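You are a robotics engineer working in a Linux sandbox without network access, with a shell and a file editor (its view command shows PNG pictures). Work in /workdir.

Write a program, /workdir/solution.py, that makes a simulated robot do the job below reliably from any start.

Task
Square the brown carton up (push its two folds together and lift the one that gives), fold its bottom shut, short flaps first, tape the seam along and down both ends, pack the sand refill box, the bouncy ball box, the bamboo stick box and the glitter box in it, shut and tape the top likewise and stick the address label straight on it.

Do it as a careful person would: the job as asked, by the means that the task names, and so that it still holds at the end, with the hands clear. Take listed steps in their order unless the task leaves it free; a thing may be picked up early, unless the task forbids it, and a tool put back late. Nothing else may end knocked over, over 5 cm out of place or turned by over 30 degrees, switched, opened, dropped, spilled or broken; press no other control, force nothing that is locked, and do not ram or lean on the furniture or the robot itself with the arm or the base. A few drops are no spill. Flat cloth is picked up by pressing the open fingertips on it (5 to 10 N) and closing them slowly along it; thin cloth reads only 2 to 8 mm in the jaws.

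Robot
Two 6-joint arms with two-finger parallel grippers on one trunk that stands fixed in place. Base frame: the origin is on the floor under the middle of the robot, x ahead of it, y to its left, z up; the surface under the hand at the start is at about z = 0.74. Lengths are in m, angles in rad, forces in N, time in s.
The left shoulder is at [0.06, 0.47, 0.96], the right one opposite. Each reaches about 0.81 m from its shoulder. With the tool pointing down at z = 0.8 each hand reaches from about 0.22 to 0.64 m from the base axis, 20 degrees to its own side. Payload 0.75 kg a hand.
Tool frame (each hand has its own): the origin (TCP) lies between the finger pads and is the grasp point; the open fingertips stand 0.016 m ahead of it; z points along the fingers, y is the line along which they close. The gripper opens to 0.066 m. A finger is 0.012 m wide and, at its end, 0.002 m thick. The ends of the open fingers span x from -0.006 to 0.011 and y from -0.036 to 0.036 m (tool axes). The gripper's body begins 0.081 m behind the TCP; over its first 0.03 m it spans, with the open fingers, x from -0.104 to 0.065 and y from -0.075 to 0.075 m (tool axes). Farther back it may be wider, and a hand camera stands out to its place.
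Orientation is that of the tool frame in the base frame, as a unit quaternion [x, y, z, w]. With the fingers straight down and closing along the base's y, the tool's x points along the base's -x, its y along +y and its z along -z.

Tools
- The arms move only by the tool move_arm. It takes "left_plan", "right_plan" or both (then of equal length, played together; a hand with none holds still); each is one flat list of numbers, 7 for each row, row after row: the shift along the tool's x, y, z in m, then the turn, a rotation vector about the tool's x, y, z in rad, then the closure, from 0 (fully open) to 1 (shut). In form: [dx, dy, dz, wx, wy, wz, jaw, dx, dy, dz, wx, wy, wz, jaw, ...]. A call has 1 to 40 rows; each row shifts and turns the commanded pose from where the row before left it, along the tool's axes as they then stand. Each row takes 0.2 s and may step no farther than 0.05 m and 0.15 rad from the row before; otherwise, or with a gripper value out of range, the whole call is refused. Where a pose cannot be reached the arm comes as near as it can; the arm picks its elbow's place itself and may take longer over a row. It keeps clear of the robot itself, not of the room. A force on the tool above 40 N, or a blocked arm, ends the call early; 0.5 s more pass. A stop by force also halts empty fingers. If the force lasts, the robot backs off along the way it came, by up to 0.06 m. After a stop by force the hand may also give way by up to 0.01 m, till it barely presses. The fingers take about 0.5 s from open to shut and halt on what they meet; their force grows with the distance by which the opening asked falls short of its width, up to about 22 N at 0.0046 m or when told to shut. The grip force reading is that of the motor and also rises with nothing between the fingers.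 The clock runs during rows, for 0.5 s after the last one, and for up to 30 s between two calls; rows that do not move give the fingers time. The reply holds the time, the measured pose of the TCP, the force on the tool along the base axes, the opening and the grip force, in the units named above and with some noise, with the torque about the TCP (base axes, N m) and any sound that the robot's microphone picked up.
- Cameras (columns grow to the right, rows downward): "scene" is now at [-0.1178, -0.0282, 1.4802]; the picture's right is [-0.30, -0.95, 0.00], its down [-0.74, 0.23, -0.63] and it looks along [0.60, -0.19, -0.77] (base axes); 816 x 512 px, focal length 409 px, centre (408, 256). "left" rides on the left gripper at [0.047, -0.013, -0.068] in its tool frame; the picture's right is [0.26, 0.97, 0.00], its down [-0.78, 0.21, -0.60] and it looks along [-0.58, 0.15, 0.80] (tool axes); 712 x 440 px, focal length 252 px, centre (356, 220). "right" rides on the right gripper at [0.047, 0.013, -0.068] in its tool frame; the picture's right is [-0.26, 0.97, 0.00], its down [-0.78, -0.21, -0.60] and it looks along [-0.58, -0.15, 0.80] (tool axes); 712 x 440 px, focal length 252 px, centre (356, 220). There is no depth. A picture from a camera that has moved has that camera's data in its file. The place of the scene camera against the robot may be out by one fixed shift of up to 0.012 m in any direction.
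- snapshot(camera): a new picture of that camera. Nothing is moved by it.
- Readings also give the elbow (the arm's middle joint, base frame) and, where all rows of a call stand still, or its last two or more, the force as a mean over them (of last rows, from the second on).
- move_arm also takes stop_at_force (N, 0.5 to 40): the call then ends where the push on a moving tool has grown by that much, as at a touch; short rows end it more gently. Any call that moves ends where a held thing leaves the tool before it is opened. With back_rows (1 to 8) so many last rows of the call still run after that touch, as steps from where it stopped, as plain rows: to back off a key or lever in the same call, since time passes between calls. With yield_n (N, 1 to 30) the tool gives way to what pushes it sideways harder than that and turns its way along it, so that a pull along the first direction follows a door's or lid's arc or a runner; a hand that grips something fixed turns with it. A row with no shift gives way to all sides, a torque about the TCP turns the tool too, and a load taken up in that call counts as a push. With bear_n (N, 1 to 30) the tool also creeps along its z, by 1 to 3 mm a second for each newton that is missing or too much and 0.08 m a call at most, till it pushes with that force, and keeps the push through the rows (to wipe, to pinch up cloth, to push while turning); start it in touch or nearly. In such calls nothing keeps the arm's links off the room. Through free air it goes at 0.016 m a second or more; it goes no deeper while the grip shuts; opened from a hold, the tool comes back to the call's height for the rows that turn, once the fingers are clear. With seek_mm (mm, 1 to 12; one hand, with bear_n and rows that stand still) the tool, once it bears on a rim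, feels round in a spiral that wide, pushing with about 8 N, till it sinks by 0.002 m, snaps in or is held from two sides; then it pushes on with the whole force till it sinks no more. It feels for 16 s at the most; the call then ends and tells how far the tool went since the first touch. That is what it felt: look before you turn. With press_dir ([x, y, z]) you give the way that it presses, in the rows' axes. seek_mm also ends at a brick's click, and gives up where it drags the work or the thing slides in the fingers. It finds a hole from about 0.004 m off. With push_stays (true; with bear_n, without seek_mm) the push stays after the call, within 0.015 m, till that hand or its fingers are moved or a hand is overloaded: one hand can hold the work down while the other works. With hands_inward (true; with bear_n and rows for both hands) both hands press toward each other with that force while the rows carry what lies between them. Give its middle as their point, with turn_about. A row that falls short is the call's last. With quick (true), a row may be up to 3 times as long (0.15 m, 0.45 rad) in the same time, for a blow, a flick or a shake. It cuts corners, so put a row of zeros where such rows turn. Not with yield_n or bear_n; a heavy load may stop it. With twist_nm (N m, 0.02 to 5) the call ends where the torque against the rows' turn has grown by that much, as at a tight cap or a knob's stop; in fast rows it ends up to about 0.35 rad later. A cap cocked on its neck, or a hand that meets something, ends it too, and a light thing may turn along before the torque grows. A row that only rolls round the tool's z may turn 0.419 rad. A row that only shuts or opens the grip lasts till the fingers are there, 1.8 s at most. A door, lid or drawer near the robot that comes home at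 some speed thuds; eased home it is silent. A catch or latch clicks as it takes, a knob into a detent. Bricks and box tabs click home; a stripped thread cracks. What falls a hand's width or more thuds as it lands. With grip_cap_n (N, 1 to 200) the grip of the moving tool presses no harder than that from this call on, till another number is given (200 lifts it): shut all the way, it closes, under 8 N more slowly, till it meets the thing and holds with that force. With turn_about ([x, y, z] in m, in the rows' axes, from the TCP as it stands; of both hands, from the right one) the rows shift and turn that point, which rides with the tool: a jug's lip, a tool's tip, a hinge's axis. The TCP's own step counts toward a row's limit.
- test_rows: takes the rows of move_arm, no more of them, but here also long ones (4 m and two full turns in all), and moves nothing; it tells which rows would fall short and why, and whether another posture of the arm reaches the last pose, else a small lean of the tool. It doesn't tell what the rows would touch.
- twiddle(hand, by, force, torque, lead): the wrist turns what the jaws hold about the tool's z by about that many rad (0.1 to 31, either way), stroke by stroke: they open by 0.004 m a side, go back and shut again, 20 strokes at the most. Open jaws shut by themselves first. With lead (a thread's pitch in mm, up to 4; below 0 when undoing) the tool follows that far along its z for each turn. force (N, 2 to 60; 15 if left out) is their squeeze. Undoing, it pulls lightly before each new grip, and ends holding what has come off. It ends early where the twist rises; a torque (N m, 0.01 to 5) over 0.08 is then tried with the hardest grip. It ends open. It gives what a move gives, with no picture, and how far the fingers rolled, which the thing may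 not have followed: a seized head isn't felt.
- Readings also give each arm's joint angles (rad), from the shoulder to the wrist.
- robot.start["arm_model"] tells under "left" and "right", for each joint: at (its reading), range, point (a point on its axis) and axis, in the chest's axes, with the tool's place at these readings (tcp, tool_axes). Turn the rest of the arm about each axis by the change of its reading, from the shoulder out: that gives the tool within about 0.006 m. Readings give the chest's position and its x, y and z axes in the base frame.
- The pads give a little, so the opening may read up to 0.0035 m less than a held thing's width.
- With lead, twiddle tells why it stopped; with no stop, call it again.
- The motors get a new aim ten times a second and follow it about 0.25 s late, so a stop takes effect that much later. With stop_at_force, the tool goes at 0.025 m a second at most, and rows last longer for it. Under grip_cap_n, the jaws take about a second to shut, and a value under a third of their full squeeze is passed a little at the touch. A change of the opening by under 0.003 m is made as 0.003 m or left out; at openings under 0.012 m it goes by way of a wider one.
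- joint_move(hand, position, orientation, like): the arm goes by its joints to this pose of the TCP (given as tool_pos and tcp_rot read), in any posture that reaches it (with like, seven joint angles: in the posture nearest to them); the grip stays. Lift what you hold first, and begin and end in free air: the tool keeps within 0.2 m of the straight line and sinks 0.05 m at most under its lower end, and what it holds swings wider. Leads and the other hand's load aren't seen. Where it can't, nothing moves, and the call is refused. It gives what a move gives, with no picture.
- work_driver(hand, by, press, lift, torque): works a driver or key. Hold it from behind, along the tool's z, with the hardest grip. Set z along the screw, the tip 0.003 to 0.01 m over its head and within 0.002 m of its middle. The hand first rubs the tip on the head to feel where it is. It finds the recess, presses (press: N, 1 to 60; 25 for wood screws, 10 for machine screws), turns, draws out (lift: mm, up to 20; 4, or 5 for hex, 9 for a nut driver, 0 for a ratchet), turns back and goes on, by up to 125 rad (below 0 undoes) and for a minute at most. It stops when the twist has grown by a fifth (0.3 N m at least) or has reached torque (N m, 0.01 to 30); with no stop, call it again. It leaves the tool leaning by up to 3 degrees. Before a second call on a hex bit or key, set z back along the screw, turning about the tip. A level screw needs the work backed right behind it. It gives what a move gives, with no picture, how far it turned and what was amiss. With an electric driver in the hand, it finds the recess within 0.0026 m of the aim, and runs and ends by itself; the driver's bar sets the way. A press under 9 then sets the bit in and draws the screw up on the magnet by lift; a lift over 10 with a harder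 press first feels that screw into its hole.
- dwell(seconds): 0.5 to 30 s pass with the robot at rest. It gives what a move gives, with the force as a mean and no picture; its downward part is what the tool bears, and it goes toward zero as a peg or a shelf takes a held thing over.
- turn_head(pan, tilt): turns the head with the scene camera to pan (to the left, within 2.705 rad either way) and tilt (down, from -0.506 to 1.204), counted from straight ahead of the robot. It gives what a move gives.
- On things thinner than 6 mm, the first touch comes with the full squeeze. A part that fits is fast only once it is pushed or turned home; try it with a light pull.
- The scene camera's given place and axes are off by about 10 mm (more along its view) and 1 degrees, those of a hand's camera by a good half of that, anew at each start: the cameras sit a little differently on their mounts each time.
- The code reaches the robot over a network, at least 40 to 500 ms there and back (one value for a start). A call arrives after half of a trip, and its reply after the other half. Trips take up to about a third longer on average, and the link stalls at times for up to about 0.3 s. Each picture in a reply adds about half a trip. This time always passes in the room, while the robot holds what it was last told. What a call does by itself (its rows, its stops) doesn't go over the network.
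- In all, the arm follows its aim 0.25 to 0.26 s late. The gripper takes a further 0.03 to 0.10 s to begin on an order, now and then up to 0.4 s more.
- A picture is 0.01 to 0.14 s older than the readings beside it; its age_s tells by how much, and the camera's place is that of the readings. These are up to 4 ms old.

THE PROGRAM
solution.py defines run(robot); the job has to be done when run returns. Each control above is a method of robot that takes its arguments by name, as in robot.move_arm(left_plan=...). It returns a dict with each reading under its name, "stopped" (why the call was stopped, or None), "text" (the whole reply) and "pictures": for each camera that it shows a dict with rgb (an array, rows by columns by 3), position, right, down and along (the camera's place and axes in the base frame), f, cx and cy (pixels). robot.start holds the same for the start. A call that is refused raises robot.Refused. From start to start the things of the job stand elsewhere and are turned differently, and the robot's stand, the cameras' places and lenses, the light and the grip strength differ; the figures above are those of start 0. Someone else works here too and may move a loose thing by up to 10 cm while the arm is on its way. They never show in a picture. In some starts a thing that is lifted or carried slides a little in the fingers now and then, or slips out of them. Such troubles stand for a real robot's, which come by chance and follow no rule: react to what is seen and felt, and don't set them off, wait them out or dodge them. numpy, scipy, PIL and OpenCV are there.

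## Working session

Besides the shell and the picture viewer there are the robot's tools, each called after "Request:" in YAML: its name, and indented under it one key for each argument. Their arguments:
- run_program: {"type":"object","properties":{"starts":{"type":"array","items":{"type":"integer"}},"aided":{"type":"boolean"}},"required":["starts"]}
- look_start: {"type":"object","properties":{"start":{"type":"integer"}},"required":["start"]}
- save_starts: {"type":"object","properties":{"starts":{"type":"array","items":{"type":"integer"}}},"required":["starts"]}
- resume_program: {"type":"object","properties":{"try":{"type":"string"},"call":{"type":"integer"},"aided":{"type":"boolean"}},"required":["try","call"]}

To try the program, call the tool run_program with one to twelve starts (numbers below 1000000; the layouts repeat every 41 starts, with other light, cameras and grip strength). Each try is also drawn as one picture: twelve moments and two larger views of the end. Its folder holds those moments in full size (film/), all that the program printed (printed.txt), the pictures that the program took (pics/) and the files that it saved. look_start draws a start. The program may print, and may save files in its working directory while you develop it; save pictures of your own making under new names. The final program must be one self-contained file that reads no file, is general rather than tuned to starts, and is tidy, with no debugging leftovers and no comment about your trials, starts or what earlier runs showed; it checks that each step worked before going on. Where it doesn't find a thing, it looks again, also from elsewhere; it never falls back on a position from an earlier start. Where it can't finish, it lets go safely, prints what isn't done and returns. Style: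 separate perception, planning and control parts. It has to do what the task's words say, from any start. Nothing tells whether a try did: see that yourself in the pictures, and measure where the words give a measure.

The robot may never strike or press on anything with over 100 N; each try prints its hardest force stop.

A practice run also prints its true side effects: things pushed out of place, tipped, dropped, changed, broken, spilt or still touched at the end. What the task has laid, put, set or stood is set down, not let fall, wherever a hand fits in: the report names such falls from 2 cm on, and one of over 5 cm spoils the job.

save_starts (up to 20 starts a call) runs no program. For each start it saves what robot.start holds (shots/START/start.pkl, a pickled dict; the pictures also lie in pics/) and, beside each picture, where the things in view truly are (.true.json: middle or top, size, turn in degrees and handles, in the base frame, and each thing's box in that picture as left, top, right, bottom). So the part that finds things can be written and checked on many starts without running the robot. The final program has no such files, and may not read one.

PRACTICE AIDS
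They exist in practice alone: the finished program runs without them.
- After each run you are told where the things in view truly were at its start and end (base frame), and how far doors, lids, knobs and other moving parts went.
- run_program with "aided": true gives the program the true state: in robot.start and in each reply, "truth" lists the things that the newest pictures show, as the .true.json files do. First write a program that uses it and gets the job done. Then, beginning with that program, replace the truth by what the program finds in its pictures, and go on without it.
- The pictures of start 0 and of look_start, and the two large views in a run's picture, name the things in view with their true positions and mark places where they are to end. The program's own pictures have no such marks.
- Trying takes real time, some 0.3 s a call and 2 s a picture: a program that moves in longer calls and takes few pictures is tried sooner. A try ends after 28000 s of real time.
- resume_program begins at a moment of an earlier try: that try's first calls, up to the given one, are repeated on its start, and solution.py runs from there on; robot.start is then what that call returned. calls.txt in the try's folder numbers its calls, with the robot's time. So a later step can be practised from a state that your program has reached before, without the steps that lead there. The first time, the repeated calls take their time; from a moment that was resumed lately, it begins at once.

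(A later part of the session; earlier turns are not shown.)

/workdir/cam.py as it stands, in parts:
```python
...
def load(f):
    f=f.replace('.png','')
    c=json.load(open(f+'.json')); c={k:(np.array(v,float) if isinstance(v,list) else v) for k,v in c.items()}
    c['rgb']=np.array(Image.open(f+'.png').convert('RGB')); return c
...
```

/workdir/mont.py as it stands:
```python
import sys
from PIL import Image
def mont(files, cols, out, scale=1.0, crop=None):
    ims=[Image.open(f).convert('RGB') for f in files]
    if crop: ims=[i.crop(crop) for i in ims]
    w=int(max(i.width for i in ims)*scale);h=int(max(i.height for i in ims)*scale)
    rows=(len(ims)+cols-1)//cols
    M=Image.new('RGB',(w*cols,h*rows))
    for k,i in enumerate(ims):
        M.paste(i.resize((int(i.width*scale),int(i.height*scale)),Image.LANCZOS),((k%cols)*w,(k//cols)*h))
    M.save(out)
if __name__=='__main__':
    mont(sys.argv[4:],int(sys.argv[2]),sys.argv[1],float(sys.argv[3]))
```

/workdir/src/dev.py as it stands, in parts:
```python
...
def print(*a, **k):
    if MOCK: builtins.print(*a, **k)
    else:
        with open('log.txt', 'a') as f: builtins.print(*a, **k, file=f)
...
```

```bash
cd /workdir; cat src/job.py
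```

```text
# --------------------------------------------------------------- the job

def near(A, B, distance=0.02, angle=0.2):
    d, a = gap(A, B)
    return d < distance and a < angle


class Job:
    def __init__(self, robot):
        self.rig, self.room = Rig(robot), Room()
        self.eyes = Eyes(robot, self.rig, self.room)
        self.gun_home, self.gun_grip = None, GUN_GRIP

    def steps(self):
        return [("look round", self.look_round), ("make room", self.park_boxes), ("square the carton up", self.square_up),
                ("stand the carton up", self.stand_up), ("fold the bottom's short flaps", self.fold_short_flaps),
                ("fold the bottom's long flaps", self.fold_long_flaps), ("tape the bottom", self.tape),
                ("turn the carton over", self.turn_over), ("spread the top flaps", self.spread_flaps),
                ("pack the boxes", self.pack), ("set the carton for shutting", self.set_for_shutting),
                ("fold the top's short flaps", self.fold_short_flaps), ("fold the top's long flaps", self.fold_long_flaps),
                ("tape the top", self.tape), ("stick the label on", self.label), ("take the hands away", self.stand_back)]

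    # moving up to the work

    def stand_back(self):
        self.rig.travel(self.room.blocks(), **{hand: aside(self.rig.arms[hand].aim) for hand in HANDS})

    def reach(self, touching, stay=False, **options):
        """Go to the best of each hand's options; a hand without any stands back, unless it is to stay."""
        rest = {} if stay else {hand: aside(self.rig.arms[hand].aim) for hand in HANDS if hand not in options}
        return self.rig.begin(self.room.blocks(), self.room.blocks(*touching), options, rest)

    def reach_carton(self, options_for, touching=("carton",)):
        """Bring the hands before the carton as it is now. Returns the carton and the keys of the chosen options."""
        for _ in range(4):
            planned = self.room.carton
            keys = self.reach(touching, **options_for(planned))
            carton = self.eyes.carton()
            if near(carton.frame, planned.frame):
                return carton, keys
        raise Trouble("the carton does not keep its place")

    def reach_runs(self, runs_for, touching=("carton",)):
        def options_for(carton):
            return {hand: [(None, run)] for hand, run in zip(HANDS, runs_for(carton)) if run}
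        return self.reach_carton(options_for, touching)[0]

    def look_round(self):
        self.eyes.survey(self.stand_back)

    # the boxes

    def move_box(self, name, hands, grips_of, spots, touching=(), rise=0.08):
        """Carry a box to one of the spots and set it down; True if it was held all the way."""
        rig, room = self.rig, self.room
        for _ in range(4):
            box = room.boxes[name]
            merit, hand, grip, held, spot = plan_transfer(box, hands, list(grips_of(box)), spots,
                                                          room.blocks(name, "table"), room.blocks(name, *touching))
            if merit <= 0:
                raise Trouble(f"the {name} is out of reach")
            rig.set_jaw(hand, JAW_SPAN)
            self.reach((name, "table"), **{hand: [(None, [lifted(box.frame @ grip, 0.06), box.frame @ grip])]})
            seen = self.eyes.box(name, hand)
            if near(seen.frame, box.frame):
                break
        else:
            raise Trouble(f"the {name} does not keep its place")
        taken = seen.frame @ grip
        rig.go(**{hand: lifted(taken, 0.026)})
        rig.settle(hand)
        rig.go(**{hand: taken}, shift=0.015)
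        rig.grip(**{hand: 0})
        rig.go(**{hand: lifted(taken, 0.06)})

        def holding():
            return abs(rig.opening(hand) - box.size[1]) < 0.008

        put = lifted(spot, box.size[2] / 2) @ held
        try:
            if holding():
                del room.boxes[name]
                rig.arms[hand].load = balls_in_hand(held, box_balls(box))
                self.reach(touching, stay=True, **{hand: [(None, [lifted(put, rise), put])]})
                rig.go(**{hand: lifted(put, 0.015)})
                rig.settle(hand)
        except Trouble:
            if holding():
                raise
        finally:
            room.boxes[name] = box
        carried = holding()
        if carried:
            rig.go(**{hand: lifted(put, 0.001)}, shift=0.007)
            room.boxes[name] = Box(put @ inv(held), box.size)
            rig.grip(**{hand: box.size[1] + 0.012})
            rig.go(**{hand: lifted(put, rise)})
        rig.arms[hand].load = None
        return carried

    def park_boxes(self):
        """Set the boxes on the robot's stand, out of the carton's way."""
        room, grips_of = self.room, partial(box_grips, leans=(0, 15, -15, 30, -30), rolls=(0, 14, -14))
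        waiting, free = list(room.boxes), list(PARKING)
        for _ in range(10):
            if not waiting:
                return
            spots = [free[0], free[0] @ level(0, 0, 0, np.pi)]
            name = max(waiting, key=lambda n: plan_transfer(room.boxes[n], HANDS, list(grips_of(room.boxes[n])), spots,
                                                            room.blocks(n, "table"), room.blocks(n))[0])
            if self.move_box(name, HANDS, grips_of, spots, rise=0.05):
                waiting.remove(name)
                free.pop(0)
            else:
                self.stand_back()
                self.eyes.box(name)
        raise Trouble("the boxes cannot be held")

    def pack(self):
        room, floors = self.room, {1: 0.0, -1: 0.0}
        for name, end in STACKS:
            for _ in range(4):
                spot = room.carton.frame @ level(end * 0.046, 0, 2 * BOARD - HIGH + floors[end], np.pi * (end < 0))
                grips_of = lambda box: box_grips(box, leans=(-14,))
                if self.move_box(name, ("right",), grips_of, [spot], ("carton", "table", *BOX_SIZES), rise=0.16 - floors[end]):
                    break
                self.stand_back()
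                self.eyes.box(name)
            else:
                raise Trouble(f"the {name} cannot be held")
            floors[end] += room.boxes.pop(name).size[2]
            self.eyes.carton()

    # squaring up

    def place_flat(self):
        """Slide the flat carton to where both hands can get at its folds."""
        rig, room = self.rig, self.room
        merit_of = partial(squeeze_merit, room)
        if merit_of(room.carton.ground()) >= 0.25:
            return
        best, goal = best_place(merit_of, places_round(0.445, -0.09, TABLE, 0, (0.015, 0.03, 10)), 0.55)
        for _ in range(5):
            start = room.carton.ground()
            if merit_of(start) >= min(0.25, best - 0.1):
                return
            way = drag_way(room, start, goal)
            options, blocks = list(drag_runs(way)), room.blocks("carton", "table")
            hand = max(HANDS, key=lambda h: choose(h, options, blocks)[0])
            rig.set_jaw(hand, JAW_SPAN)
            run = self.reach(("carton", "table"), **{hand: options})[hand]
            if not near(self.eyes.carton().ground(), start):
                continue
            rig.go(**{hand: lifted(run[0], 0.008)})
            rig.press(hand, run[:1] * 2 + run, vec(0, 0, TIP), -9 * EZ)
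            rig.go(**{hand: [lifted(run[-1], 0.012), lifted(run[-1], 0.07)]})
            self.eyes.carton()

    def squeeze(self, higher):
        """Push the folds together and lift the right one."""
        rig = self.rig
        rig.set_jaw("left", JAW_SPAN)
        rig.set_jaw("right", JAW_SPAN)
        ground = self.reach_runs(lambda c: squeeze_runs(c.ground()), ("carton", "table")).ground()
        left, right = partial(poke, ground, "left"), partial(poke, ground, "right")

        def tips():
            return [apply(inv(ground) @ rig.pose(hand), (-0.006, 0, TIP)) for hand in HANDS]

        rig.go(left=left(0.11, 0.012), right=right(-0.254, 0.016))
        rig.settle(*HANDS)
        rig.go(left=left(0.11, -0.006), right=right(-0.254, -0.003), shift=0.006)
        low, high = tips()[0][2] - 0.0055, tips()[1][2] + 0.005 + higher
        rig.go(left=left(0.11, low), right=right(-0.254, high))
        rig.settle("right", within=0.001)
        for k in range(7):
            y = -0.212 + 0.006 * k
            rig.go(left=left(0.102 - 0.002 * k, low), right=right(y, high), shift=0.008)
            if max(np.linalg.norm(rig.force(hand)) for hand in HANDS) > 27:
                break
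        began = tips()[1][1]

        def rising(skew, share):
            return right(began + 2 * WIDE * (1 - np.cos(rad(skew))) + share * (y - began),
                         high + 2 * WIDE * np.sin(rad(skew)) - 0.005)

        rig.go(right=[rising(*k) for k in ((4, 1), (8, 1), (14, 0.95), (22, 0.85), (30, 0.7))], shift=0.004)
        stop = tips()[0][1]
        if self.eyes.carton(skew=rad(30)).skew < rad(15):
            rig.go(left=left(stop + 0.02, 0.04), right=right(-0.26, 0.08))
            return
        ground = ground @ pose((0, stop - WALL, 0))
        for skew in (48, 60, 70, 78):
            rig.go(left=poke(ground, "left", WALL - 0.004, low - 0.001, 17 + 0.46 * (skew - 30)),
                   right=bend(ground, skew, -0.009), shift=0.012)
        rig.go(right=[bend(ground, 60, 0.005), bend(ground, 45, 0.02)])
        rig.go(left=poke(ground, "left", WALL + 0.025, 0.03, 35))
        self.eyes.carton(skew=rad(30))

    def bend_over(self, seconds):
        """Bend the carton beyond square, so that it springs back to square."""
        rig = self.rig
        rig.set_jaw("left", 0)
        carton = self.reach_runs(lambda c: bending_runs(bending_way(self.room, c.ground(), deg(c.skew))), ("carton", "table"))
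        way = bending_way(self.room, carton.ground(), deg(carton.skew))
        first, last = way[0][0], way[-1][0]
        rig.go(left=pin(first, -0.108, 0.018))
        rig.go(left=pin(first, -0.108, -0.005), shift=0.008)
        rig.go(left=[pin(ground, -0.108, -0.005) for ground, _ in way], right=[bend(*stage, -0.008) for stage in way], shift=0.015)
        rig.wait(seconds)
        rig.go(right=[bend(last, 100), bend(last, 85, 0.01), bend(last, 72, 0.025)])
        rig.go(left=[pin(last, -0.11, 0.02), pin(last, -0.134, 0.04)])
        self.room.carton = Carton.lying_on(last, rad(88))
        self.eyes.carton()

    def square_up(self):
        for higher in (0, -0.002, 0.002, -0.001, 0.001):
            if self.room.carton.skew > rad(12):
                break
            self.place_flat()
            self.squeeze(higher)
        for seconds in (18, 15, 30):
            if not rad(12) < self.room.carton.skew < rad(81):
                break
            self.bend_over(seconds)
        if self.room.carton.skew < rad(74):
            raise Trouble("the carton does not come square")

    # carrying the carton

    def carry(self, clamps_for):
        rig = self.rig
        rig.set_jaw("left", JAW_SPAN)
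        rig.set_jaw("right", JAW_SPAN)
        planned = {}

        def options_for(carton):
            planned.update(clamps_for(carton))
            return planned

        carton, keys = self.reach_carton(options_for, ("carton", "table"))
        fresh = clamps_for(carton)
        left, right = (fresh[h][[key for key, _ in planned[h]].index(keys[h])][0] for h in HANDS)
        rig.go(left=left.before[1], right=right.before[1])
        rig.settle(*HANDS)
        rig.go(left=left.run[0], right=right.run[0], shift=0.006)
        rig.go(left=left.run[1:], right=right.run[1:], shift=0.03, angle=0.14)
        rig.go(left=left.after[0], right=right.after[0], shift=0.008)
        rig.go(left=left.after[1], right=right.after[1])

    def shutting_place(self, height):
        merit, place = best_place(partial(shutting_merit, self.room), places_round(0.39, -0.11, height, 133, (0.012, 0.02, 4)))
        if merit <= 0:
            raise Trouble("there is no place at which to shut the carton")
        return place

    def stand_up(self):
        place = self.shutting_place(ON_FLAPS)
        self.carry(partial(standing_up, place=place))
        self.room.carton = Carton(place)
        if not near(self.eyes.carton().frame, place, 0.04, 0.3):
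            raise Trouble("the carton does not stand")
        for _ in range(3):
            off = np.pi / 2 - self.room.carton.skew
            if abs(off) < rad(6):
                return
            self.carry(partial(shearing, place=place, beyond=np.sign(off) * rad(25) + 0.8 * off, rows=25))
            self.room.carton = Carton(place)
            self.eyes.carton()

    def turn_over(self):
        merit, place = best_place(partial(packing_merit, self.room), places_round(0.38, -0.085, ON_BOTTOM, 105, (0.012, 0.02, 6)), 0.5)
        if merit <= 0:
            raise Trouble("there is no place at which to pack the carton")
        self.carry(partial(turning_over, place=place))
        self.room.carton = Carton(place, flaps=[[0] * 4, [90] * 4])
        if not near(self.eyes.carton().frame, place, 0.04, 0.3):
            raise Trouble("the carton does not stand")

    def set_for_shutting(self):
        place = self.shutting_place(ON_BOTTOM)
        self.carry(partial(sliding, place=place, height=0.02))
        self.room.carton.frame = place
        self.eyes.carton()

    # the flaps

    def spread_flaps(self):
        """Bend the long flaps outward, so that the hand fits between them."""
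        rig = self.rig
        for seconds in (6, 12, 20):
            rig.set_jaw("left", 0.04)
            rig.set_jaw("right", 0)
            carton = self.reach_runs(lambda c: spreading_runs(c.rim(), c.flaps[0, 3]))
            far, own, first = partial(spread_far, carton.rim()), partial(spread_near, carton.rim()), carton.flaps[0, 3]
            rig.go(left=backed(far(first), 0.05), right=own(30))
            rig.settle(*HANDS)
            rig.go(left=far(first), right=own(12), shift=0.015)
            rig.grip(left=0)
            shares = np.linspace(0, 1, 8)
            rig.go(left=[far(first - s * (53 + first)) for s in shares], right=[own(5 - 62 * s) for s in shares], shift=0.008)
            rig.wait(seconds)
            rig.go(left=[far(-42), far(-25), far(-25)], right=[lifted(own(a), -0.003) for a in (-42, -20, 35)], shift=0.015)
            rig.grip(left=0.03)
            rig.go(left=backed(far(-25), 0.07), right=lifted(own(35), 0.06))
            self.room.carton = self.room.carton.with_flaps(long=-22)
            if self.eyes.carton().flaps[0, 1::2].max() < -13:
                return
        raise Trouble("the long flaps do not stay spread")

    def fold_short_flaps(self):
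        rig = self.rig
        rig.set_jaw("left", JAW_SPAN)
        rig.set_jaw("right", JAW_SPAN)
        angles = np.linspace(0, 145 if self.room.carton.frame[2, 3] > ON_BOTTOM + 0.03 else 128, 13)
        for _ in range(3):
            rim = self.reach_runs(lambda c: [[push_short(c.rim(), h, a) for a in (-28, *angles[::3])] for h in HANDS]).rim()
            rig.go(**{h: push_short(rim, h, -15) for h in HANDS})
            rig.settle(*HANDS)
            rig.go(**{h: [push_short(rim, h, a) for a in angles] for h in HANDS}, shift=0.008)
            rig.wait(5)
            rig.go(**{h: [push_short(rim, h, a) for a in (110, 85, 60)] + [lifted(push_short(rim, h, 20), 0.04)] for h in HANDS})
            self.room.carton = self.room.carton.with_flaps(short=70)
            if self.eyes.carton().flaps[0, ::2].min() > 55:
                return
        raise Trouble("the short flaps do not stay down")

    def fold_long_flaps(self):
        rig = self.rig
        rig.set_jaw("left", JAW_SPAN)
        rig.set_jaw("right", JAW_SPAN)

        def options(carton):
            rim, (_, near_angle, _, far_angle) = carton.rim(), carton.flaps[0]
            far, clear = partial(pinch_far, rim), press_short(rim, 35, -0.05)
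            return {"left": [(None, [backed(clear, 0.07), clear, press_short(rim, 106), far(far_angle), far(25), far(68),
                                     backed(far(55), 0.06)])],
                    "right": [(yaw, [lifted(hold_shorts(rim, yaw, 50), 0.055), hold_shorts(rim, yaw, 104)]
                               + [push_near(rim, yaw, a) for a in (near_angle - 25, 98)]) for yaw in (-14, 14, 0, -25, 25)]}

        carton, keys = self.reach_carton(options)
        rim, (_, near_angle, _, far_angle) = carton.rim(), carton.flaps[0]
        far, own, hold = partial(pinch_far, rim), partial(push_near, rim, keys["right"]), partial(hold_shorts, rim, keys["right"])
        rig.go(left=press_short(rim, 35, -0.05), right=hold(45))
        rig.settle(*HANDS)
        rig.go(left=[press_short(rim, 60, -0.044), press_short(rim, 85), press_short(rim, 106)], shift=0.008)
        rig.go(right=[hold(a) for a in (60, 75, 90, 104)], shift=0.008)
        rig.go(left=[press_short(rim, 70), far(far_angle)], shift=0.012)
        rig.grip(left=0)
        rig.go(left=[far(a) for a in np.linspace(far_angle, 38, 6)], shift=0.008)
        above = lifted(hold(104), 0.11)
        rig.go(right=above)
        rig.set_jaw("right", 0)
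        rig.go(left=[far(50), far(60), far(70)], right=[above, lifted(own(near_angle - 25), 0.05), own(near_angle - 25)])
        rig.go(right=[own(a) for a in np.linspace(near_angle, 98, 8)], shift=0.01)
        rig.wait(3)
        rig.go(left=far(52))
        rig.grip(left=0.03)
        rig.go(left=backed(far(50), 0.06))
        rig.go(right=[own(70), own(40), lifted(own(10), 0.02)], shift=0.02)
        self.room.carton = carton.with_flaps(short=84, long=45)
        if self.eyes.carton().flaps[0, 1::2].min() < 28:
            raise Trouble("the long flaps do not stay down")

    # taping

    def take_gun(self):
        rig, room = self.rig, self.room
        rig.set_jaw("right", JAW_SPAN)
        for _ in range(4):
            planned = room.gun
            grip = planned @ GUN_GRIP
            self.reach(("gun", "table"), right=[(None, [backed(grip, 0.06), grip, lifted(grip, 0.035)])])
            if near(self.eyes.gun("right"), planned):
                break
        grip = room.gun @ GUN_GRIP
        self.gun_home = room.gun if self.gun_home is None else self.gun_home
        rig.go(right=backed(grip, 0.04))
        rig.settle("right")
        rig.go(right=grip, shift=0.015)
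        rig.settle("right")
        rig.grip(right=0)
        rig.go(right=lifted(grip, 0.035), shift=0.015)
        room.gun = None
        self.gun_grip = self.eyes.grip_on_gun()
        rig.arms["right"].load = balls_in_hand(self.gun_grip, GUN_BALLS)

    def put_gun_back(self):
        rig, put = self.rig, self.gun_home @ self.gun_grip
        self.reach(("table",), stay=True, right=[(None, [lifted(put, 0.035), put, backed(put, 0.06)])])
        rig.go(right=lifted(put, 0.015))
        rig.go(right=lifted(put, 0.001), shift=0.005)
        rig.grip(right=0.05)
        rig.go(right=backed(put, 0.06))
        rig.arms["right"].load, self.room.gun = None, self.gun_home

    def tape(self):
        rig = self.rig
        self.take_gun()
        rig.set_jaw("left", JAW_SPAN)
        rim = self.reach_runs(lambda c: ([hold_longs(c.rim(), 0.085), hold_longs(c.rim(), 0)],
                                         [gun_at(c.rim(), *key) @ self.gun_grip for key in TAPE_KEYS]), ("carton", "table")).rim()
        rig.go(left=[hold_longs(rim, 0.06, y=-0.006), hold_longs(rim, 0.03, y=-0.004)], shift=0.01)
        rig.set_jaw("left", 0.05)
        rig.go(left=hold_longs(rim, -0.008), shift=0.006)
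        gun = Taping(rig, rim, self.gun_grip)
        gun.up_first_wall()
        gun.onto_top()
        rig.go(left=hold_longs(rim, 0.05, 0.12))
        rig.set_jaw("left", 0)
        self.room.carton = self.room.carton.with_flaps(90, 90)
        self.reach(("carton",), stay=True, left=[(None, [hold_beside_seam(rim, 0.04), hold_beside_seam(rim, 0)])])
        rig.go(left=hold_beside_seam(rim, -0.011), shift=0.01)
        gun.along_top()
        gun.down_last_wall()
        gun.tear_off()
        rig.go(left=hold_beside_seam(rim, 0.08))
        self.put_gun_back()
        if self.eyes.carton().flaps[0, 1::2].min() < 80:
            raise Trouble("the tape does not hold")

    # the label

    def label(self):
        rig, room = self.rig, self.room
        rig.set_jaw("left", 0.03)
        rig.set_jaw("right", 0.054)
        rim, blocks = room.carton.rim(), room.blocks("carton")
        kinds = [(yaw, pitch, flip) for yaw, pitch, flip in product((0, -20, 20, -40), (25, 32), (1, -1))
                 if best_merit("left", laying_run(rim, yaw, flip), blocks) > 0]
        yaw, pitch, flip = self.reach(("feeder",), left=[(kind, peeling_run(room.feeder, *kind)) for kind in kinds])["left"]
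        run = peeling_run(self.eyes.label(), yaw, pitch, flip)
        rig.go(left=run[1])
        rig.settle("left")
        rig.go(left=run[2], shift=0.007)
        rig.grip(left=0)
        rig.go(left=run[3:], shift=0.012)
        rig.arms["left"].load = np.array([[0, 0, 0.06, 0.04], [0, -0.03 * flip, 0.09, 0.04]])
        rim = self.reach_runs(lambda c: (laying_run(c.rim(), yaw, flip), [dab(c.rim(), -0.09, 0.06), dab(c.rim(), -0.03, 0)])).rim()
        rig.arms["left"].load = None
        run = laying_run(rim, yaw, flip)
        rig.go(left=run[0])
        rig.settle(*HANDS)
        rig.go(left=run[1:], shift=0.006)
        rig.go(right=[dab(rim, -0.03, 0.02), dab(rim, -0.03, -0.004)], shift=0.012)
        rig.grip(left=0.013)
        rig.go(left=[shifted(run[-1], rim[:3, :3] @ (0.025, 0, 0.002)), backed(run[-1], 0.1)], shift=0.01)
        rig.go(right=[dab(rim, x, z) for x in (-0.03, -0.005, 0.02, 0.04, 0.058, -0.042) for z in (0.012, -0.006, -0.006, 0.012)], shift=0.02)
        rig.go(right=dab(rim, -0.05, 0.07))
        self.eyes.carton()


class Taping:
    """Rolls the held gun over the seam. Places are the roller's x and z in the rim frame, and the gun's pitch."""

    def __init__(self, rig, rim, grip):
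        self.rig, self.rim, self.grip = rig, rim, grip
        self.roller = apply(inv(grip), ROLLER)
        self.key, self.y, self.shift = vec(*TAPE_KEYS[0], 0, 0), 0.0, 0.0
        self.brace = None

    def where(self):
        return apply(inv(self.rim) @ self.rig.pose("right"), self.roller)

    def roll(self, *keys, step=0.006):
        """Move through keys (x, z, pitch, force along x, force along z); True if more tape was drawn."""
        rig, keys, run = self.rig, [self.key] + [vec(*key) for key in keys], []
        for a, b in zip(keys, keys[1:]):
            n = int(max(1, np.ceil(np.abs((b - a) / (step, step, 5, 2.5, 2.5)).max())))
            run += [a + (b - a) * (i + 1) / n for i in range(n)]
        self.key = keys[-1]
        way = rig.solve("right", [gun_at(self.rim, x + self.shift, z, pitch, self.y) @ self.grip for x, z, pitch, *_ in run])
        forces = [self.rim[:3, :3] @ (key[3], 0, key[4]) for key in run]
        paths = {"right": [pushing("right", q, self.roller, force) for q, force in zip(way, forces)]}
        if self.brace is not None:
            paths["left"] = [pushing("left", self.brace, (0, 0, TIP), -0.8 * force * (1, 1, 0)) for force in forces]
        rig.play(**paths)
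        self.y = np.clip(self.y - 0.6 * self.where()[1], -0.015, 0.015)
        return rig.heard("rip")

    def up_first_wall(self):
        self.roll((-0.15, -0.04, -55, 0, 0), (-0.125, TAPE_DOWN, -55, 0, 0), step=0.012)
        self.roll((-ON_WALL, TAPE_DOWN, -55, 0, 0), (-ON_WALL, TAPE_DOWN, -55, 6.5, 0))
        self.roll((-ON_WALL, -0.024, -55, 6.5, 0))
        self.roll((-ON_WALL, -0.002, -55, 6.5, 0))
        self.shift = np.clip(self.where()[0] + ON_WALL - 0.002, -0.01, 0.015)

    def onto_top(self):
        self.roll((-ON_WALL - 0.002, 0.012, -52, 2, 0), (-0.11, 0.022, -40, 0, 0), (-0.09, 0.024, -5, 0, 0))
        self.roll((-0.09, ON_TOP, -2, 0, 0), (-0.09, ON_TOP, 0, 0, -6.5))
        self.roll((-0.06, ON_TOP, 2, 0, -6.5))

    def along_top(self):
        self.brace = self.rig.arms["left"].aim
        self.roll((0.02, ON_TOP, 10, 0, -6.5), step=0.008)
        self.roll((0.093, ON_TOP, 22, 0, -6.5), step=0.008)

    def down_last_wall(self):
        self.roll((0.095, 0.02, 30, 0, 0), (0.112, 0.022, 48, 0, 0), (0.128, 0.012, 62, 0, 0), (0.128, -0.008, 62, 0, 0))
        self.roll((ON_WALL, -0.008, 62, 0, 0), (ON_WALL, -0.008, 62, -9, 0))
        self.roll((ON_WALL, -0.028, 62, -9, 0))
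        self.roll((ON_WALL, TAPE_DOWN, 62, -9, 0))

    def tear_off(self):
        self.roll((ON_WALL, TAPE_DOWN, 45, -4, 0), (0.14, TAPE_DOWN, 32, 0, 0), (0.16, 0, 30, 0, 0), (0.17, 0.08, 30, 0, 0), step=0.012)


def run(robot):
    job = Job(robot)
    todo = job.steps()
    for i, (name, step) in enumerate(todo):
        try:
            step()
        except (Trouble, robot.Refused) as why:
            print(f"Stopped, because {why}. Not done: {', '.join(name for name, _ in todo[i:])}.")
            return
```

```bash
cd /workdir; grep -n -A28 "## 6" runs/051_start12/log.txt | cut -c1-200; echo; grep -n -A28 "## 13" runs/055_start12/log.txt | cut -c1-200; ls runs | tail -30; ls runs/043_start12; grep -n "roll\|rip\|snap" runs/043_start12/log.txt | cut -c1-180 | head -40
```

```text
28:## 6 tape the bottom: t243 call 176 pics 49 real 342
29-   gun in hand [-1 1 -0] [-1 -1 0]
30-t262 carton at[398 -100 861] yaw139 up1.00 th91 fl[86 48 87 37] l[353 -58 994]e[1 3 -2]F[-3 7 2]o66 r[644 -308 948]e[6 -9 -6]F[4 -1 -0]o22
31-t268 roll [-125 -47] [-55 0 0] at [-133 1 -59] y-1 sh0 F [22 -2 -8] False
32-t270 roll [-116 -47] [-55 6 0] at [-113 4 -56] y-3 sh0 F [17 -2 -5] False
33-t271 roll [-116 -24] [-55 6 0] at [-113 3 -32] y-5 sh0 F [-0 -1 -12] False
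34-t272 roll [-116 -2] [-55 6 0] at [-113 2 -11] y-6 sh0 F [0 -1 -12] False
35-t276 roll [-90 24] [-5 0 0] at [-94 -6 17] y-2 sh1 F [16 6 1] False
36-   t277.3 heard: rip
37-t277 roll [-90 14] [0 0 -6] at [-97 -4 12] y0 sh1 F [11 2 14] True
38-   t278.9 heard: rip
39-t279 roll [-60 14] [2 0 -6] at [-67 4 12] y-2 sh1 F [11 5 9] True
40-   t291.8 heard: rip, rip
41-t292 roll [20 14] [10 0 -6] at [10 -1 13] y-2 sh1 F [-4 -9 3] True
42-   t294.4 heard: rip, rip
43-t294 roll [93 14] [22 0 -6] at [82 -4 12] y1 sh1 F [-0 -11 2] True
44-   t297.8 heard: rip
45-t298 roll [128 -8] [62 0 0] at [124 0 -16] y0 sh1 F [0 4 0] True
46-   t299.8 heard: rip
47-t300 roll [116 -8] [62 -9 0] at [106 5 -14] y-3 sh1 F [-6 13 -6] True
48-   t301.1 heard: rip
49-t301 roll [116 -28] [62 -9 0] at [101 1 -30] y-4 sh1 F [-5 6 2] True
50-t303 roll [116 -47] [62 -9 0] at [100 1 -50] y-4 sh1 F [-6 7 1] False
51-   t306.8 heard: snap
52-t307 roll [170 80] [30 0 0] at [167 -7 73] y-0 sh1 F [0 -20 -13] False
53-t321 carton at[398 -106 861] yaw140 up1.00 th91 fl[90 90 90 90] l[422 -49 993]e[1 0 1]F[5 -5 -3]o0 r[404 -478 804]e[2 -1 -1]F[7 0 -8]o50
54-## 7 turn the carton over: t321 call 218 pics 57 real 516
55-  t336.5 l[292 -18 828]e[-1 -2 0]F[0 -2 4]o66 r[509 -200 832]e[4 -4 4]F[-20 -6 3]o66 at[398 -106 861] yaw139 up1.00 th91 fl[90 90 90 90]
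56-t336 carton at[398 -106 861] yaw140 up1.00 th91 fl[90 90 90 90] l[292 -18 828]e[-1 -2 0]F[0 -2 4]o66 r[509 -200 832]e[4 -4 4]F[-20 -6 3]o66

24:## 13 tape the top: t593 call 396 pics 46 real 437
25-   gun in hand [2 -0 2] [2 -1 3]
26-t612 carton at[416 -90 792] yaw134 up1.00 th91 fl[88 51 86 37] l[377 -51 927]e[3 -3 -1]F[-4 8 2]o66 r[638 -311 878]e[-3 -4 -8]F[-20 2 0]o22
27-t618 roll [-125 -47] [-55 0 0] at [-125 5 -54] y-3 sh0 F [20 -1 -12] False
28-   t620.0 heard: rip
29-t620 roll [-116 -47] [-55 6 0] at [-113 4 -52] y-6 sh0 F [10 -4 -4] True
30-   t621.4 heard: snap, rip
31-t621 roll [-116 -24] [-55 6 0] at [-111 4 -30] y-8 sh0 F [-0 -4 -12] True
32-t623 roll [-116 -2] [-55 6 0] at [-111 2 -7] y-10 sh0 F [-0 -2 -11] False
33-t626 roll [-90 24] [-5 0 0] at [-95 -5 16] y-7 sh2 F [15 4 0] False
34-   t627.6 heard: rip
35-t628 roll [-90 14] [0 0 -6] at [-106 12 -9] y-14 sh2 F [4 -4 0] True
36-   t629.2 heard: rip
37-t629 roll [-60 14] [2 0 -6] at [-79 10 -14] y-15 sh2 F [17 4 -2] True
38-   t642.7 heard: rip
39-t643 roll [20 14] [10 0 -6] at [-6 9 -11] y-15 sh2 F [-3 -13 -6] True
40-t645 roll [93 14] [22 0 -6] at [65 -2 -3] y-14 sh2 F [-1 -15 -2] False
41-   t648.8 heard: snap
42-t649 roll [128 -8] [62 0 0] at [114 -12 4] y-7 sh2 F [-0 2 6] False
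43-t651 roll [116 -8] [62 -9 0] at [80 2 -1] y-8 sh2 F [0 -1 2] False
44-t652 roll [116 -28] [62 -9 0] at [76 -1 -8] y-7 sh2 F [-1 5 7] False
45-t654 roll [116 -47] [62 -9 0] at [75 -4 -25] y-5 sh2 F [-1 -3 7] False
46-t658 roll [170 80] [30 0 0] at [165 1 68] y-5 sh2 F [-0 -20 -10] False
47-t672 carton at[339 18 792] yaw119 up1.00 th91 fl[90 90 90 90] l[446 -41 923]e[3 0 0]F[16 -11 -3]o0 r[400 -478 805]e[-2 -1 -1]F[8 -1 -8]o50
48-## 14 stick the label on: t672 call 439 pics 54 real 569
49-  t682.8 l[515 128 826]e[-1 -2 -1]F[1 -1 6]o30 r[480 -452 1290]e[-1 -7 -2]F[3 1 -3]o54 [([0.608, 0.13, 0.815], -90.0, 0, [0.076, 0.114, 0.0])]
50-  t683.9 l[537 129 814]e[1 -1 -1]F[-7 5 4]o30 r[480 -452 1291]e[-2 -7 -2]F[2 -1 -2]o54 [([0.608, 0.13, 0.815], -90.0, 0, [0.076, 0.114, 0.0])]
51-  t684.8 l[538 128 814]e[2 -2 -1]F[8 -7 -6]o30 r[479 -452 1291]e[-2 -7 -2]F[3 -0 -2]o54 [([0.608, 0.13, 0.815], -90.0, 0, [0.076, 0.114, 0.0])]
52-  t685.8 l[535 130 812]e[-1 0 -3]F[8 -6 -6]o30 r[479 -452 1291]e[-2 -7 -1]F[2 -0 -1]o54 [([0.608, 0.13, 0.815], -90.0, 0, [0.076, 0.114, 0.0])]
030_start12
031_start12
032_start12
033_start12
034_start12
035_start12
036_start12
037_start12
038_start12
039_start12
040_start12
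041_start12
042_start12
043_start12
044_start12
045_start12
046_start12
047_start12
048_start12
049_start12
049_start21
049_start24
050_start12
050_start21
050_start24
051_start12
052_start12
053_start12
054_start12
055_start12
arms.pkl
calls.txt
film
film.png
log.txt
pics
printed.txt
solution.py
4:   t346.8 heard: rip
7:   t349.9 heard: rip
10:   t355.1 heard: rip
12:   t356.9 heard: rip
14:   t371.2 heard: rip, rip
16:   t373.9 heard: rip, rip
30:   t390.3 heard: snap
```

```bash
cd /workdir; python3 - <<'E'
import json
for c in ('scene','left','right'):
    d=json.load(open(f'shots/12/pics/000_{c}.true.json'))
    for t in d['things']:
        if 'gun' in t['name'] or 'tape' in t['name']: print(c,t)
E
cat runs/051_start12/printed.txt | tail -40 | cut -c1-250; cat mock.py
```

```text
scene {'name': 'red tape gun', 'centre': [0.472, -0.453, 0.769], 'size': [0.307, 0.125, 0.058], 'yaw': 5.0, 'tilt': 0, 'foot_top_z': [0.74, 0.798], 'handles': [[0.38, -0.478, 0.769]], 'box': [538, 209, 618, 314]}
left {'name': 'red tape gun', 'centre': [0.472, -0.453, 0.769], 'size': [0.307, 0.125, 0.058], 'yaw': 5.0, 'tilt': 0, 'foot_top_z': [0.74, 0.798], 'handles': [[0.38, -0.478, 0.769]]}
right {'name': 'red tape gun', 'centre': [0.472, -0.453, 0.769], 'size': [0.307, 0.125, 0.058], 'yaw': 5.0, 'tilt': 0, 'foot_top_z': [0.74, 0.798], 'handles': [[0.38, -0.478, 0.769]], 'box': [70, 82, 252, 287]}
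"""kinematic dry run: python3 mock.py START..."""
import os,sys,pickle,json,numpy as np
from scipy.spatial.transform import Rotation
os.environ['MOCK']='1'
import solution as S
class Mock:
    class Refused(Exception): pass
    def __init__(s,n):
        s.start=pickle.load(open(f'shots/{n}/start.pkl','rb')); s.t=0; s.o=dict(s.start,text='',stopped=None,pictures={}); s.n=0
        s.T={h:S.pose(s.o[h+'_tool_pos'],Rotation.from_quat(s.o[h+'_tcp_rot']).as_matrix()) for h in S.HANDS}
        s.q={h:S.joints_of(s.o,h) for h in s.T}; s.job=None
    def move_arm(s,**kw):
        s.n+=1
        for h in s.T:
            if h+'_plan' not in kw: continue
            rows=np.array(kw[h+'_plan']).reshape(-1,7); assert 1<=len(rows)<=40
            for i,r in enumerate(rows):
                assert np.linalg.norm(r[:3])<=0.05 and np.linalg.norm(r[3:6])<=0.15,r
                s.T[h]=s.T[h]@S.pose(r[:3],S.turn(r[3:6]))
                q=S.inverse(h,s.T[h],s.q[h],0.0)
                if q is None: print('!! UNREACHABLE',h,'call',s.n,'row',i,s.T[h][:3,3].round(3),s.T[h][:3,2].round(2))
                else:
                    if np.abs(q-s.q[h]).max()>0.6: print('!! JUMP',h,'call',s.n,'row',i,s.q[h].round(2),q.round(2))
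                    s.q[h]=q
            s.o[h+'_tool_pos']=list(s.T[h][:3,3]); s.o[h+'_tcp_rot']=list(Rotation.from_matrix(s.T[h][:3,:3]).as_quat())
            s.o[h+'_joint angles']=list(np.insert(s.q[h]*S.JOINT_SIGN[h],2,0)); s.o[h+'_opening']=round(0.066*(1-rows[-1,6]),3) or 0.047
        sep=S.separation(*[S.arm_balls(h,s.q[h]) for h in s.T])
        if sep<0.005: print('!! CLOSE %.3f'%sep,'call',s.n)
        s.t+=0.7+0.2*len(rows); s.o['t']=s.t
        return dict(s.o)
    def joint_move(s,hand,position,orientation,like):
        s.T[hand]=S.pose(position,Rotation.from_quat(orientation).as_matrix()); s.q[hand]=np.delete(like,2)*S.JOINT_SIGN[hand]; s.t+=2; print('   jump',hand)
        return s.move_arm(**{hand+'_plan':[0]*6+[1-s.o[hand+'_opening']/0.066]})
    def dwell(s,seconds): s.t+=seconds; s.o['t']=s.t; return dict(s.o)
    def __getattr__(s,k): return lambda **kw: dict(s.o)
if __name__=='__main__':
    import io,contextlib
    S.CFG.update(truth=True,resume=None,stop=None)
    _c=S.Rig.begin
    def begin(rig,blocks,work,options,goals):
        m={h:round(float(S.choose(h,o,work,rig.arms[h].aim)[0]),2) for h,o in options.items()}
        if min(m.values())<0.45: print('   low merit',m)
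        return _c(rig,blocks,work,options,goals)
    S.Rig.begin=begin
    _p=S.Rig.press
    def press(rig,hand,poses,point,force):
        r=_p(rig,hand,poses,point,force); room=rig.room; g=poses[-1]@S.inv(poses[0])@room.carton.ground(); room.carton=S.Carton.lying_on(g,room.carton.skew); print('   dragged',hand,S.mm(g[:3,3]),round(S.deg(S.yaw_of(g)))); return r
    S.Rig.press=press
    _i=S.Job.__init__
    def init(j,r): _i(j,r); j.rig.room=j.room
    S.Job.__init__=init
    verbose='-v' in sys.argv
    for n in [int(a) for a in sys.argv[1:] if a!='-v']:
        m=Mock(n); b=io.StringIO()
        try:
            with contextlib.redirect_stdout(b): S.run(m)
        finally:
            L=b.getvalue().splitlines()
            if verbose: print('\n'.join(L))
            else:
                out=[]; step=''
                for l in L:
                    if l.startswith('## '): step=l.split()[1]
                    else: out.append(step+':'+' '.join(l.split())[:150])
                print(n,'t',round(m.t),' | '.join(out[:14]))
```

```bash
cd /workdir; ls runs/055_start12 runs/055_start12/film; cat runs/055_start12/printed.txt | tail; python3 - <<'E'
import pickle,solution
def looks(r):
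    f=open(f'runs/{r}/looks.pkl','rb')
    while True:
        try: yield pickle.load(f)
        except EOFError: return
names=set()
for r in ('051_start12','055_start12'):
    for l in looks(r):
        for t in l['reading'].get('truth') or []: names.add(t['name'])
        if l['step'] in (6,13): print(r,l['n'],l['camera'],l['tag'][-4:])
print(names)
E
cat runs/043_start12/log.txt | cut -c1-200
```

```text
runs/055_start12:
calls.txt
film
film.png
log.txt
looks.pkl
pics
printed.txt
solution.py
states.pkl

runs/055_start12/film:
00_355s.png
01_384s.png
02_437s.png
03_494s.png
04_541s.png
05_593s.png
06_683s.png
07_687s.png
08_698s.png
09_701s.png
10_713s.png
11_725s.png
051_start12 178 right ['tape', 'take_gun', 'gun', 'snap']
051_start12 186 right ['tape', 'take_gun', 'grip_on_gun', 'snap']
051_start12 188 left ['reach_runs', 'reach_carton', 'carton', 'snap']
051_start12 189 right ['reach_runs', 'reach_carton', 'carton', 'snap']
051_start12 190 scene ['reach_runs', 'reach_carton', 'carton', 'snap']
051_start12 216 left ['run', 'tape', 'carton', 'snap']
051_start12 217 right ['run', 'tape', 'carton', 'snap']
051_start12 218 scene ['run', 'tape', 'carton', 'snap']
055_start12 398 right ['tape', 'take_gun', 'gun', 'snap']
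055_start12 407 right ['tape', 'take_gun', 'grip_on_gun', 'snap']
055_start12 409 left ['reach_runs', 'reach_carton', 'carton', 'snap']
055_start12 410 right ['reach_runs', 'reach_carton', 'carton', 'snap']
055_start12 411 scene ['reach_runs', 'reach_carton', 'carton', 'snap']
055_start12 437 left ['run', 'tape', 'carton', 'snap']
055_start12 438 right ['run', 'tape', 'carton', 'snap']
055_start12 439 scene ['run', 'tape', 'carton', 'snap']
{'brown carton left top flap', 'brown carton right wall', 'address label', 'brown carton', 'brown carton inside', 'brown carton left wall', 'bamboo stick box', 'brown carton right bottom flap', 'red tape gun', 'brown carton front top flap', 'brown carton back bottom flap', 'blue face cloth', 'glitter box', 'brown carton left bottom flap', 'brown carton back top flap', 'brown carton right top flap', 'bouncy ball box', 'label feeder', 'sand refill box', 'yellow face cloth', 'carton leaflet', 'brown carton back wall', 'brown carton front bottom flap'}
resume at 340.1 340.0
t343 [ -0.15  -0.03 -55.     0.     0.  ] at [-148.    5.  -31.] Y-1 dq [ -1. -14.  20. -12.   1.  -8.] [-1.  2. -2.] [-1.  2.  3.] [0.326, -0.126]
t345 [ -0.125  -0.04  -55.      0.      0.   ] at [-124.    0.  -41.] Y-4 dq [-1. -9. 16. -6. -0. -7.] [-1.  2. -1.] [-0.  3.  4.] [0.326, -0.126]
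   t346.8 heard: rip
t347 [ -0.116  -0.04  -55.      5.      0.   ] at [-112.    4.  -40.] Y-4 dq [-18.  -8.  15.  -7.  -2. -24.] [-1.  2. -1.] [-1.  2.  3.] [0.323, -0.125]
t348 [ -0.116  -0.022 -55.      5.      0.   ] at [-112.    2.  -25.] Y-7 dq [-15.  -9.  18. -11.  -6. -29.] [-1.  2. -1.] [-1.  2.  4.] [0.323, -0.125]
   t349.9 heard: rip
t350 [ -0.116  -0.002 -55.      5.      0.   ] at [-112.    1.   -5.] Y-8 dq [-16.  -5.  14. -12.   1. -25.] [-1.  3. -1.] [-0.  2.  4.] [0.323, -0.125]
t353 [-0.088  0.024 -5.     0.     0.   ] at [-87.  -3.  22.] Y-9 dq [ -1.  -6.   4. -14.  13.  22.] [-1.  2. -1.] [-1.  2.  5.] [0.323, -0.125]
   t355.1 heard: rip
t355 [-0.088  0.014  0.     0.    -6.   ] at [-89.  -3.  13.] Y-7 dq [ -7. -19.  -5.   7.  -5.  18.] [-1.  1. -1.] [0. 3. 4.] [0.323, -0.125]
   t356.9 heard: rip
t357 [-0.06   0.014  2.     0.    -6.   ] at [-62.   4.  13.] Y-5 dq [ -1. -27.  -2. -13.   8.  24.] [-0.  1.  0.] [-0.  2.  4.] [0.323, -0.125]
   t371.2 heard: rip, rip
t371 [ 0.02   0.014 10.     0.    -6.   ] at [17.  1. 13.] Y-7 dq [  4. -25.  -3. -21.  17.  23.] [-0.  1.  1.] [-0.  2.  5.] [0.321, -0.123]
   t373.9 heard: rip, rip
t374 [ 0.095  0.014 22.     0.    -6.   ] at [93. -2. 14.] Y-8 dq [  9. -17.  -3. -31.  22.  12.] [-1.  1.  1.] [-1.  3.  5.] [0.321, -0.123]
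t378 [ 0.13  -0.008 74.     0.     0.   ] at [133.  -5. -14.] Y-6 dq [  5.  30. -40.  -3.  14.   0.] [1. 0. 1.] [1. 3. 6.] [0.321, -0.123]
t379.4 r [163 131 960] e[0 0 0] F[ 5 -21 -4] op22 stopped in row 3 (right hand): the force on the tool passed its limit at 40 N (the readings are from after the stops so far:2, the hardest at 40 N
t379 [ 0.118 -0.008 74.    -5.     0.   ] at [126.   1. -33.] Y-3 dq [0. 0. 0. 0. 0. 0.] [-0.  1.  1.] [-0.  4.  5.] [0.321, -0.123]
t381 [ 0.118 -0.024 74.    -5.     0.   ] at [113.  -1. -18.] Y-4 dq [  6.   2. -24.  -0.   9.   6.] [0. 1. 1.] [1. 2. 5.] [0.326, -0.129]
t382 [ 0.118 -0.042 74.    -5.     0.   ] at [113.  -2. -31.] Y-3 dq [  4. -14. -19.  -1.   7.   8.] [0. 1. 0.] [0. 3. 5.] [0.326, -0.129]
t383.7 r [177 117 943] e[-1 0 1] F[ 4 -19 -3] op22 stopped in row 2 (right hand): the force on the tool passed its limit at 40 N (the readings are from after the stops so far:3, the hardest at 40 N
t384 [ 0.118 -0.042 66.    -2.     0.   ] at [113.   4. -64.] Y-2 dq [0. 0. 0. 0. 0. 0.] [-0.  2.  0.] [-0.  3.  6.] [0.326, -0.129]
t385.1 r [185 113 954] e[0 0 0] F[ 4 -21 -2] op22 stopped in row 3 (right hand): the force on the tool passed its limit at 40 N (the readings are from after the stops so far:4, the hardest at 40 N
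t385 [ 0.118 -0.042 58.    -2.     0.   ] at [114.   1. -66.] Y-5 dq [0. 0. 0. 0. 0. 0.] [-1.  2.  1.] [-1.  3.  6.] [0.327, -0.13]
t386.4 r [192 104 948] e[0 0 1] F[ 3 -16 -3] op22 stopped in row 3 (right hand): the force on the tool passed its limit at 40 N (the readings are from after the stops so far:5, the hardest at 40 N
t386 [ 0.118 -0.042 50.    -2.     0.   ] at [112.   6. -84.] Y-5 dq [0. 0. 0. 0. 0. 0.] [-0.  1.  1.] [-1.  3.  5.] [0.329, -0.132]
t388 [ 0.118 -0.042 42.    -2.     0.   ] at [117. -11. -33.] Y-9 dq [  8.   2. -26.  -3.  11.   1.] [0. 1. 1.] [0. 3. 4.] [0.329, -0.132]
   t390.3 heard: snap
t390 [ 0.16  0.06 34.    0.    0.  ] at [165.   0.  66.] Y-2 dq [ 17.  -2. -10. -15.  14.  12.] [-1.  3.  1.] [-0.  4.  4.] [0.329, -0.132]
t407   > C[0.329, -0.132, 0.861] y-44.0 t90 Bb90 Bt0 Bw90 Fb90 Lb90 Lw90 Rb90 Rw90 redtapegun[0.474, -0.452, 0.769] y7.0 t0  l[ 400   -8 1034]F[ 8 -6 -1] r[ 394 -470  835]F[ 9  0 -8]
```

```bash
cd /workdir; ls runs/055_start12/pics | sed -n 1,200p | tr '\n' ' '; python3 mont.py /tmp/a.png 2 1 runs/055_start12/pics/*409_left.png runs/055_start12/pics/*410_right.png runs/055_start12/pics/*411_scene.png runs/055_start12/pics/*398_right.png
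```

```text
279_scene.json 279_scene.png 281_left.json 281_left.png 282_right.json 282_right.png 283_scene.json 283_scene.png 295_left.json 295_left.png 296_right.json 296_right.png 297_scene.json 297_scene.png 299_left.json 299_left.png 300_right.json 300_right.png 301_scene.json 301_scene.png 313_left.json 313_left.png 314_right.json 314_right.png 315_scene.json 315_scene.png 318_right.json 318_right.png 333_left.json 333_left.png 334_right.json 334_right.png 335_scene.json 335_scene.png 337_right.json 337_right.png 350_left.json 350_left.png 351_right.json 351_right.png 352_scene.json 352_scene.png 354_right.json 354_right.png 368_left.json 368_left.png 369_right.json 369_right.png 370_scene.json 370_scene.png 372_right.json 372_right.png 385_left.json 385_left.png 386_right.json 386_right.png 387_scene.json 387_scene.png 389_left.json 389_left.png 390_right.json 390_right.png 391_scene.json 391_scene.png 399_left.json 399_left.png 400_right.json 400_right.png 401_scene.json 401_scene.png 403_left.json 403_left.png 404_right.json 404_right.png 405_scene.json 405_scene.png 412_left.json 412_left.png 413_right.json 413_right.png 414_scene.json 414_scene.png 416_left.json 416_left.png 417_right.json 417_right.png 418_scene.json 418_scene.png 436_left.json 436_left.png 437_right.json 437_right.png 438_scene.json 438_scene.png 440_right.json 440_right.png 449_right.json 449_right.png 451_left.json 451_left.png 452_right.json 452_right.png 453_scene.json 453_scene.png 480_left.json 480_left.png 481_right.json 481_right.png 482_scene.json 482_scene.png 485_scene.json 485_scene.png 486_left.json 486_left.png 488_scene.json 488_scene.png 490_scene.json 490_scene.png 492_scene.json 492_scene.png 494_scene.json 494_scene.png 496_scene.json 496_scene.png 498_scene.json 498_scene.png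 500_scene.json 500_scene.png 501_left.json 501_left.png 502_right.json 502_right.png 503_scene.json 503_scene.png 505_scene.json 505_scene.png 507_scene.json 507_scene.png 509_scene.json 509_scene.png 511_scene.json 511_scene.png 513_scene.json 513_scene.png 515_scene.json 515_scene.png 517_scene.json 517_scene.png 519_scene.json 519_scene.png 521_scene.json 521_scene.png 522_left.json 522_left.png 523_right.json 523_right.png 524_scene.json 524_scene.png Traceback (most recent call last):
  File "/workdir/mont.py", line 13, in <module>
    mont(sys.argv[4:],int(sys.argv[2]),sys.argv[1],float(sys.argv[3]))
    ~~~~^^^^^^^^^^^^^^^^^^^^^^^^^^^^^^^^^^^^^^^^^^^^^^^^^^^^^^^^^^^^^^
  File "/workdir/mont.py", line 4, in mont
    ims=[Image.open(f).convert('RGB') for f in files]
         ~~~~~~~~~~^^^
    fp = builtins.open(filename, "rb")
FileNotFoundError: [Errno 2] No such file or directory: 'runs/055_start12/pics/*409_left.png'
```

```bash
cd /workdir; sed -n '238,246p;394,400p' runs/055_start12/calls.txt | cut -c1-140; python3 mont.py /tmp/a.png 2 1 runs/055_start12/pics/451_left.png runs/055_start12/pics/452_right.png runs/055_start12/pics/453_scene.png runs/055_start12/pics/440_right.png
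```

```text
238 354.4 s snapshot
239 354.6 s snapshot
240 354.7 s snapshot
241 354.9 s snapshot
242 362.9 s move_arm
243 363.0 s snapshot
244 363.1 s snapshot
245 363.3 s snapshot
246 364.3 s move_arm
394 592.7 s snapshot
395 592.8 s snapshot
396 593.0 s snapshot
397 598.2 s move_arm
398 598.2 s snapshot
399 599.1 s move_arm
400 600.1 s move_arm
```

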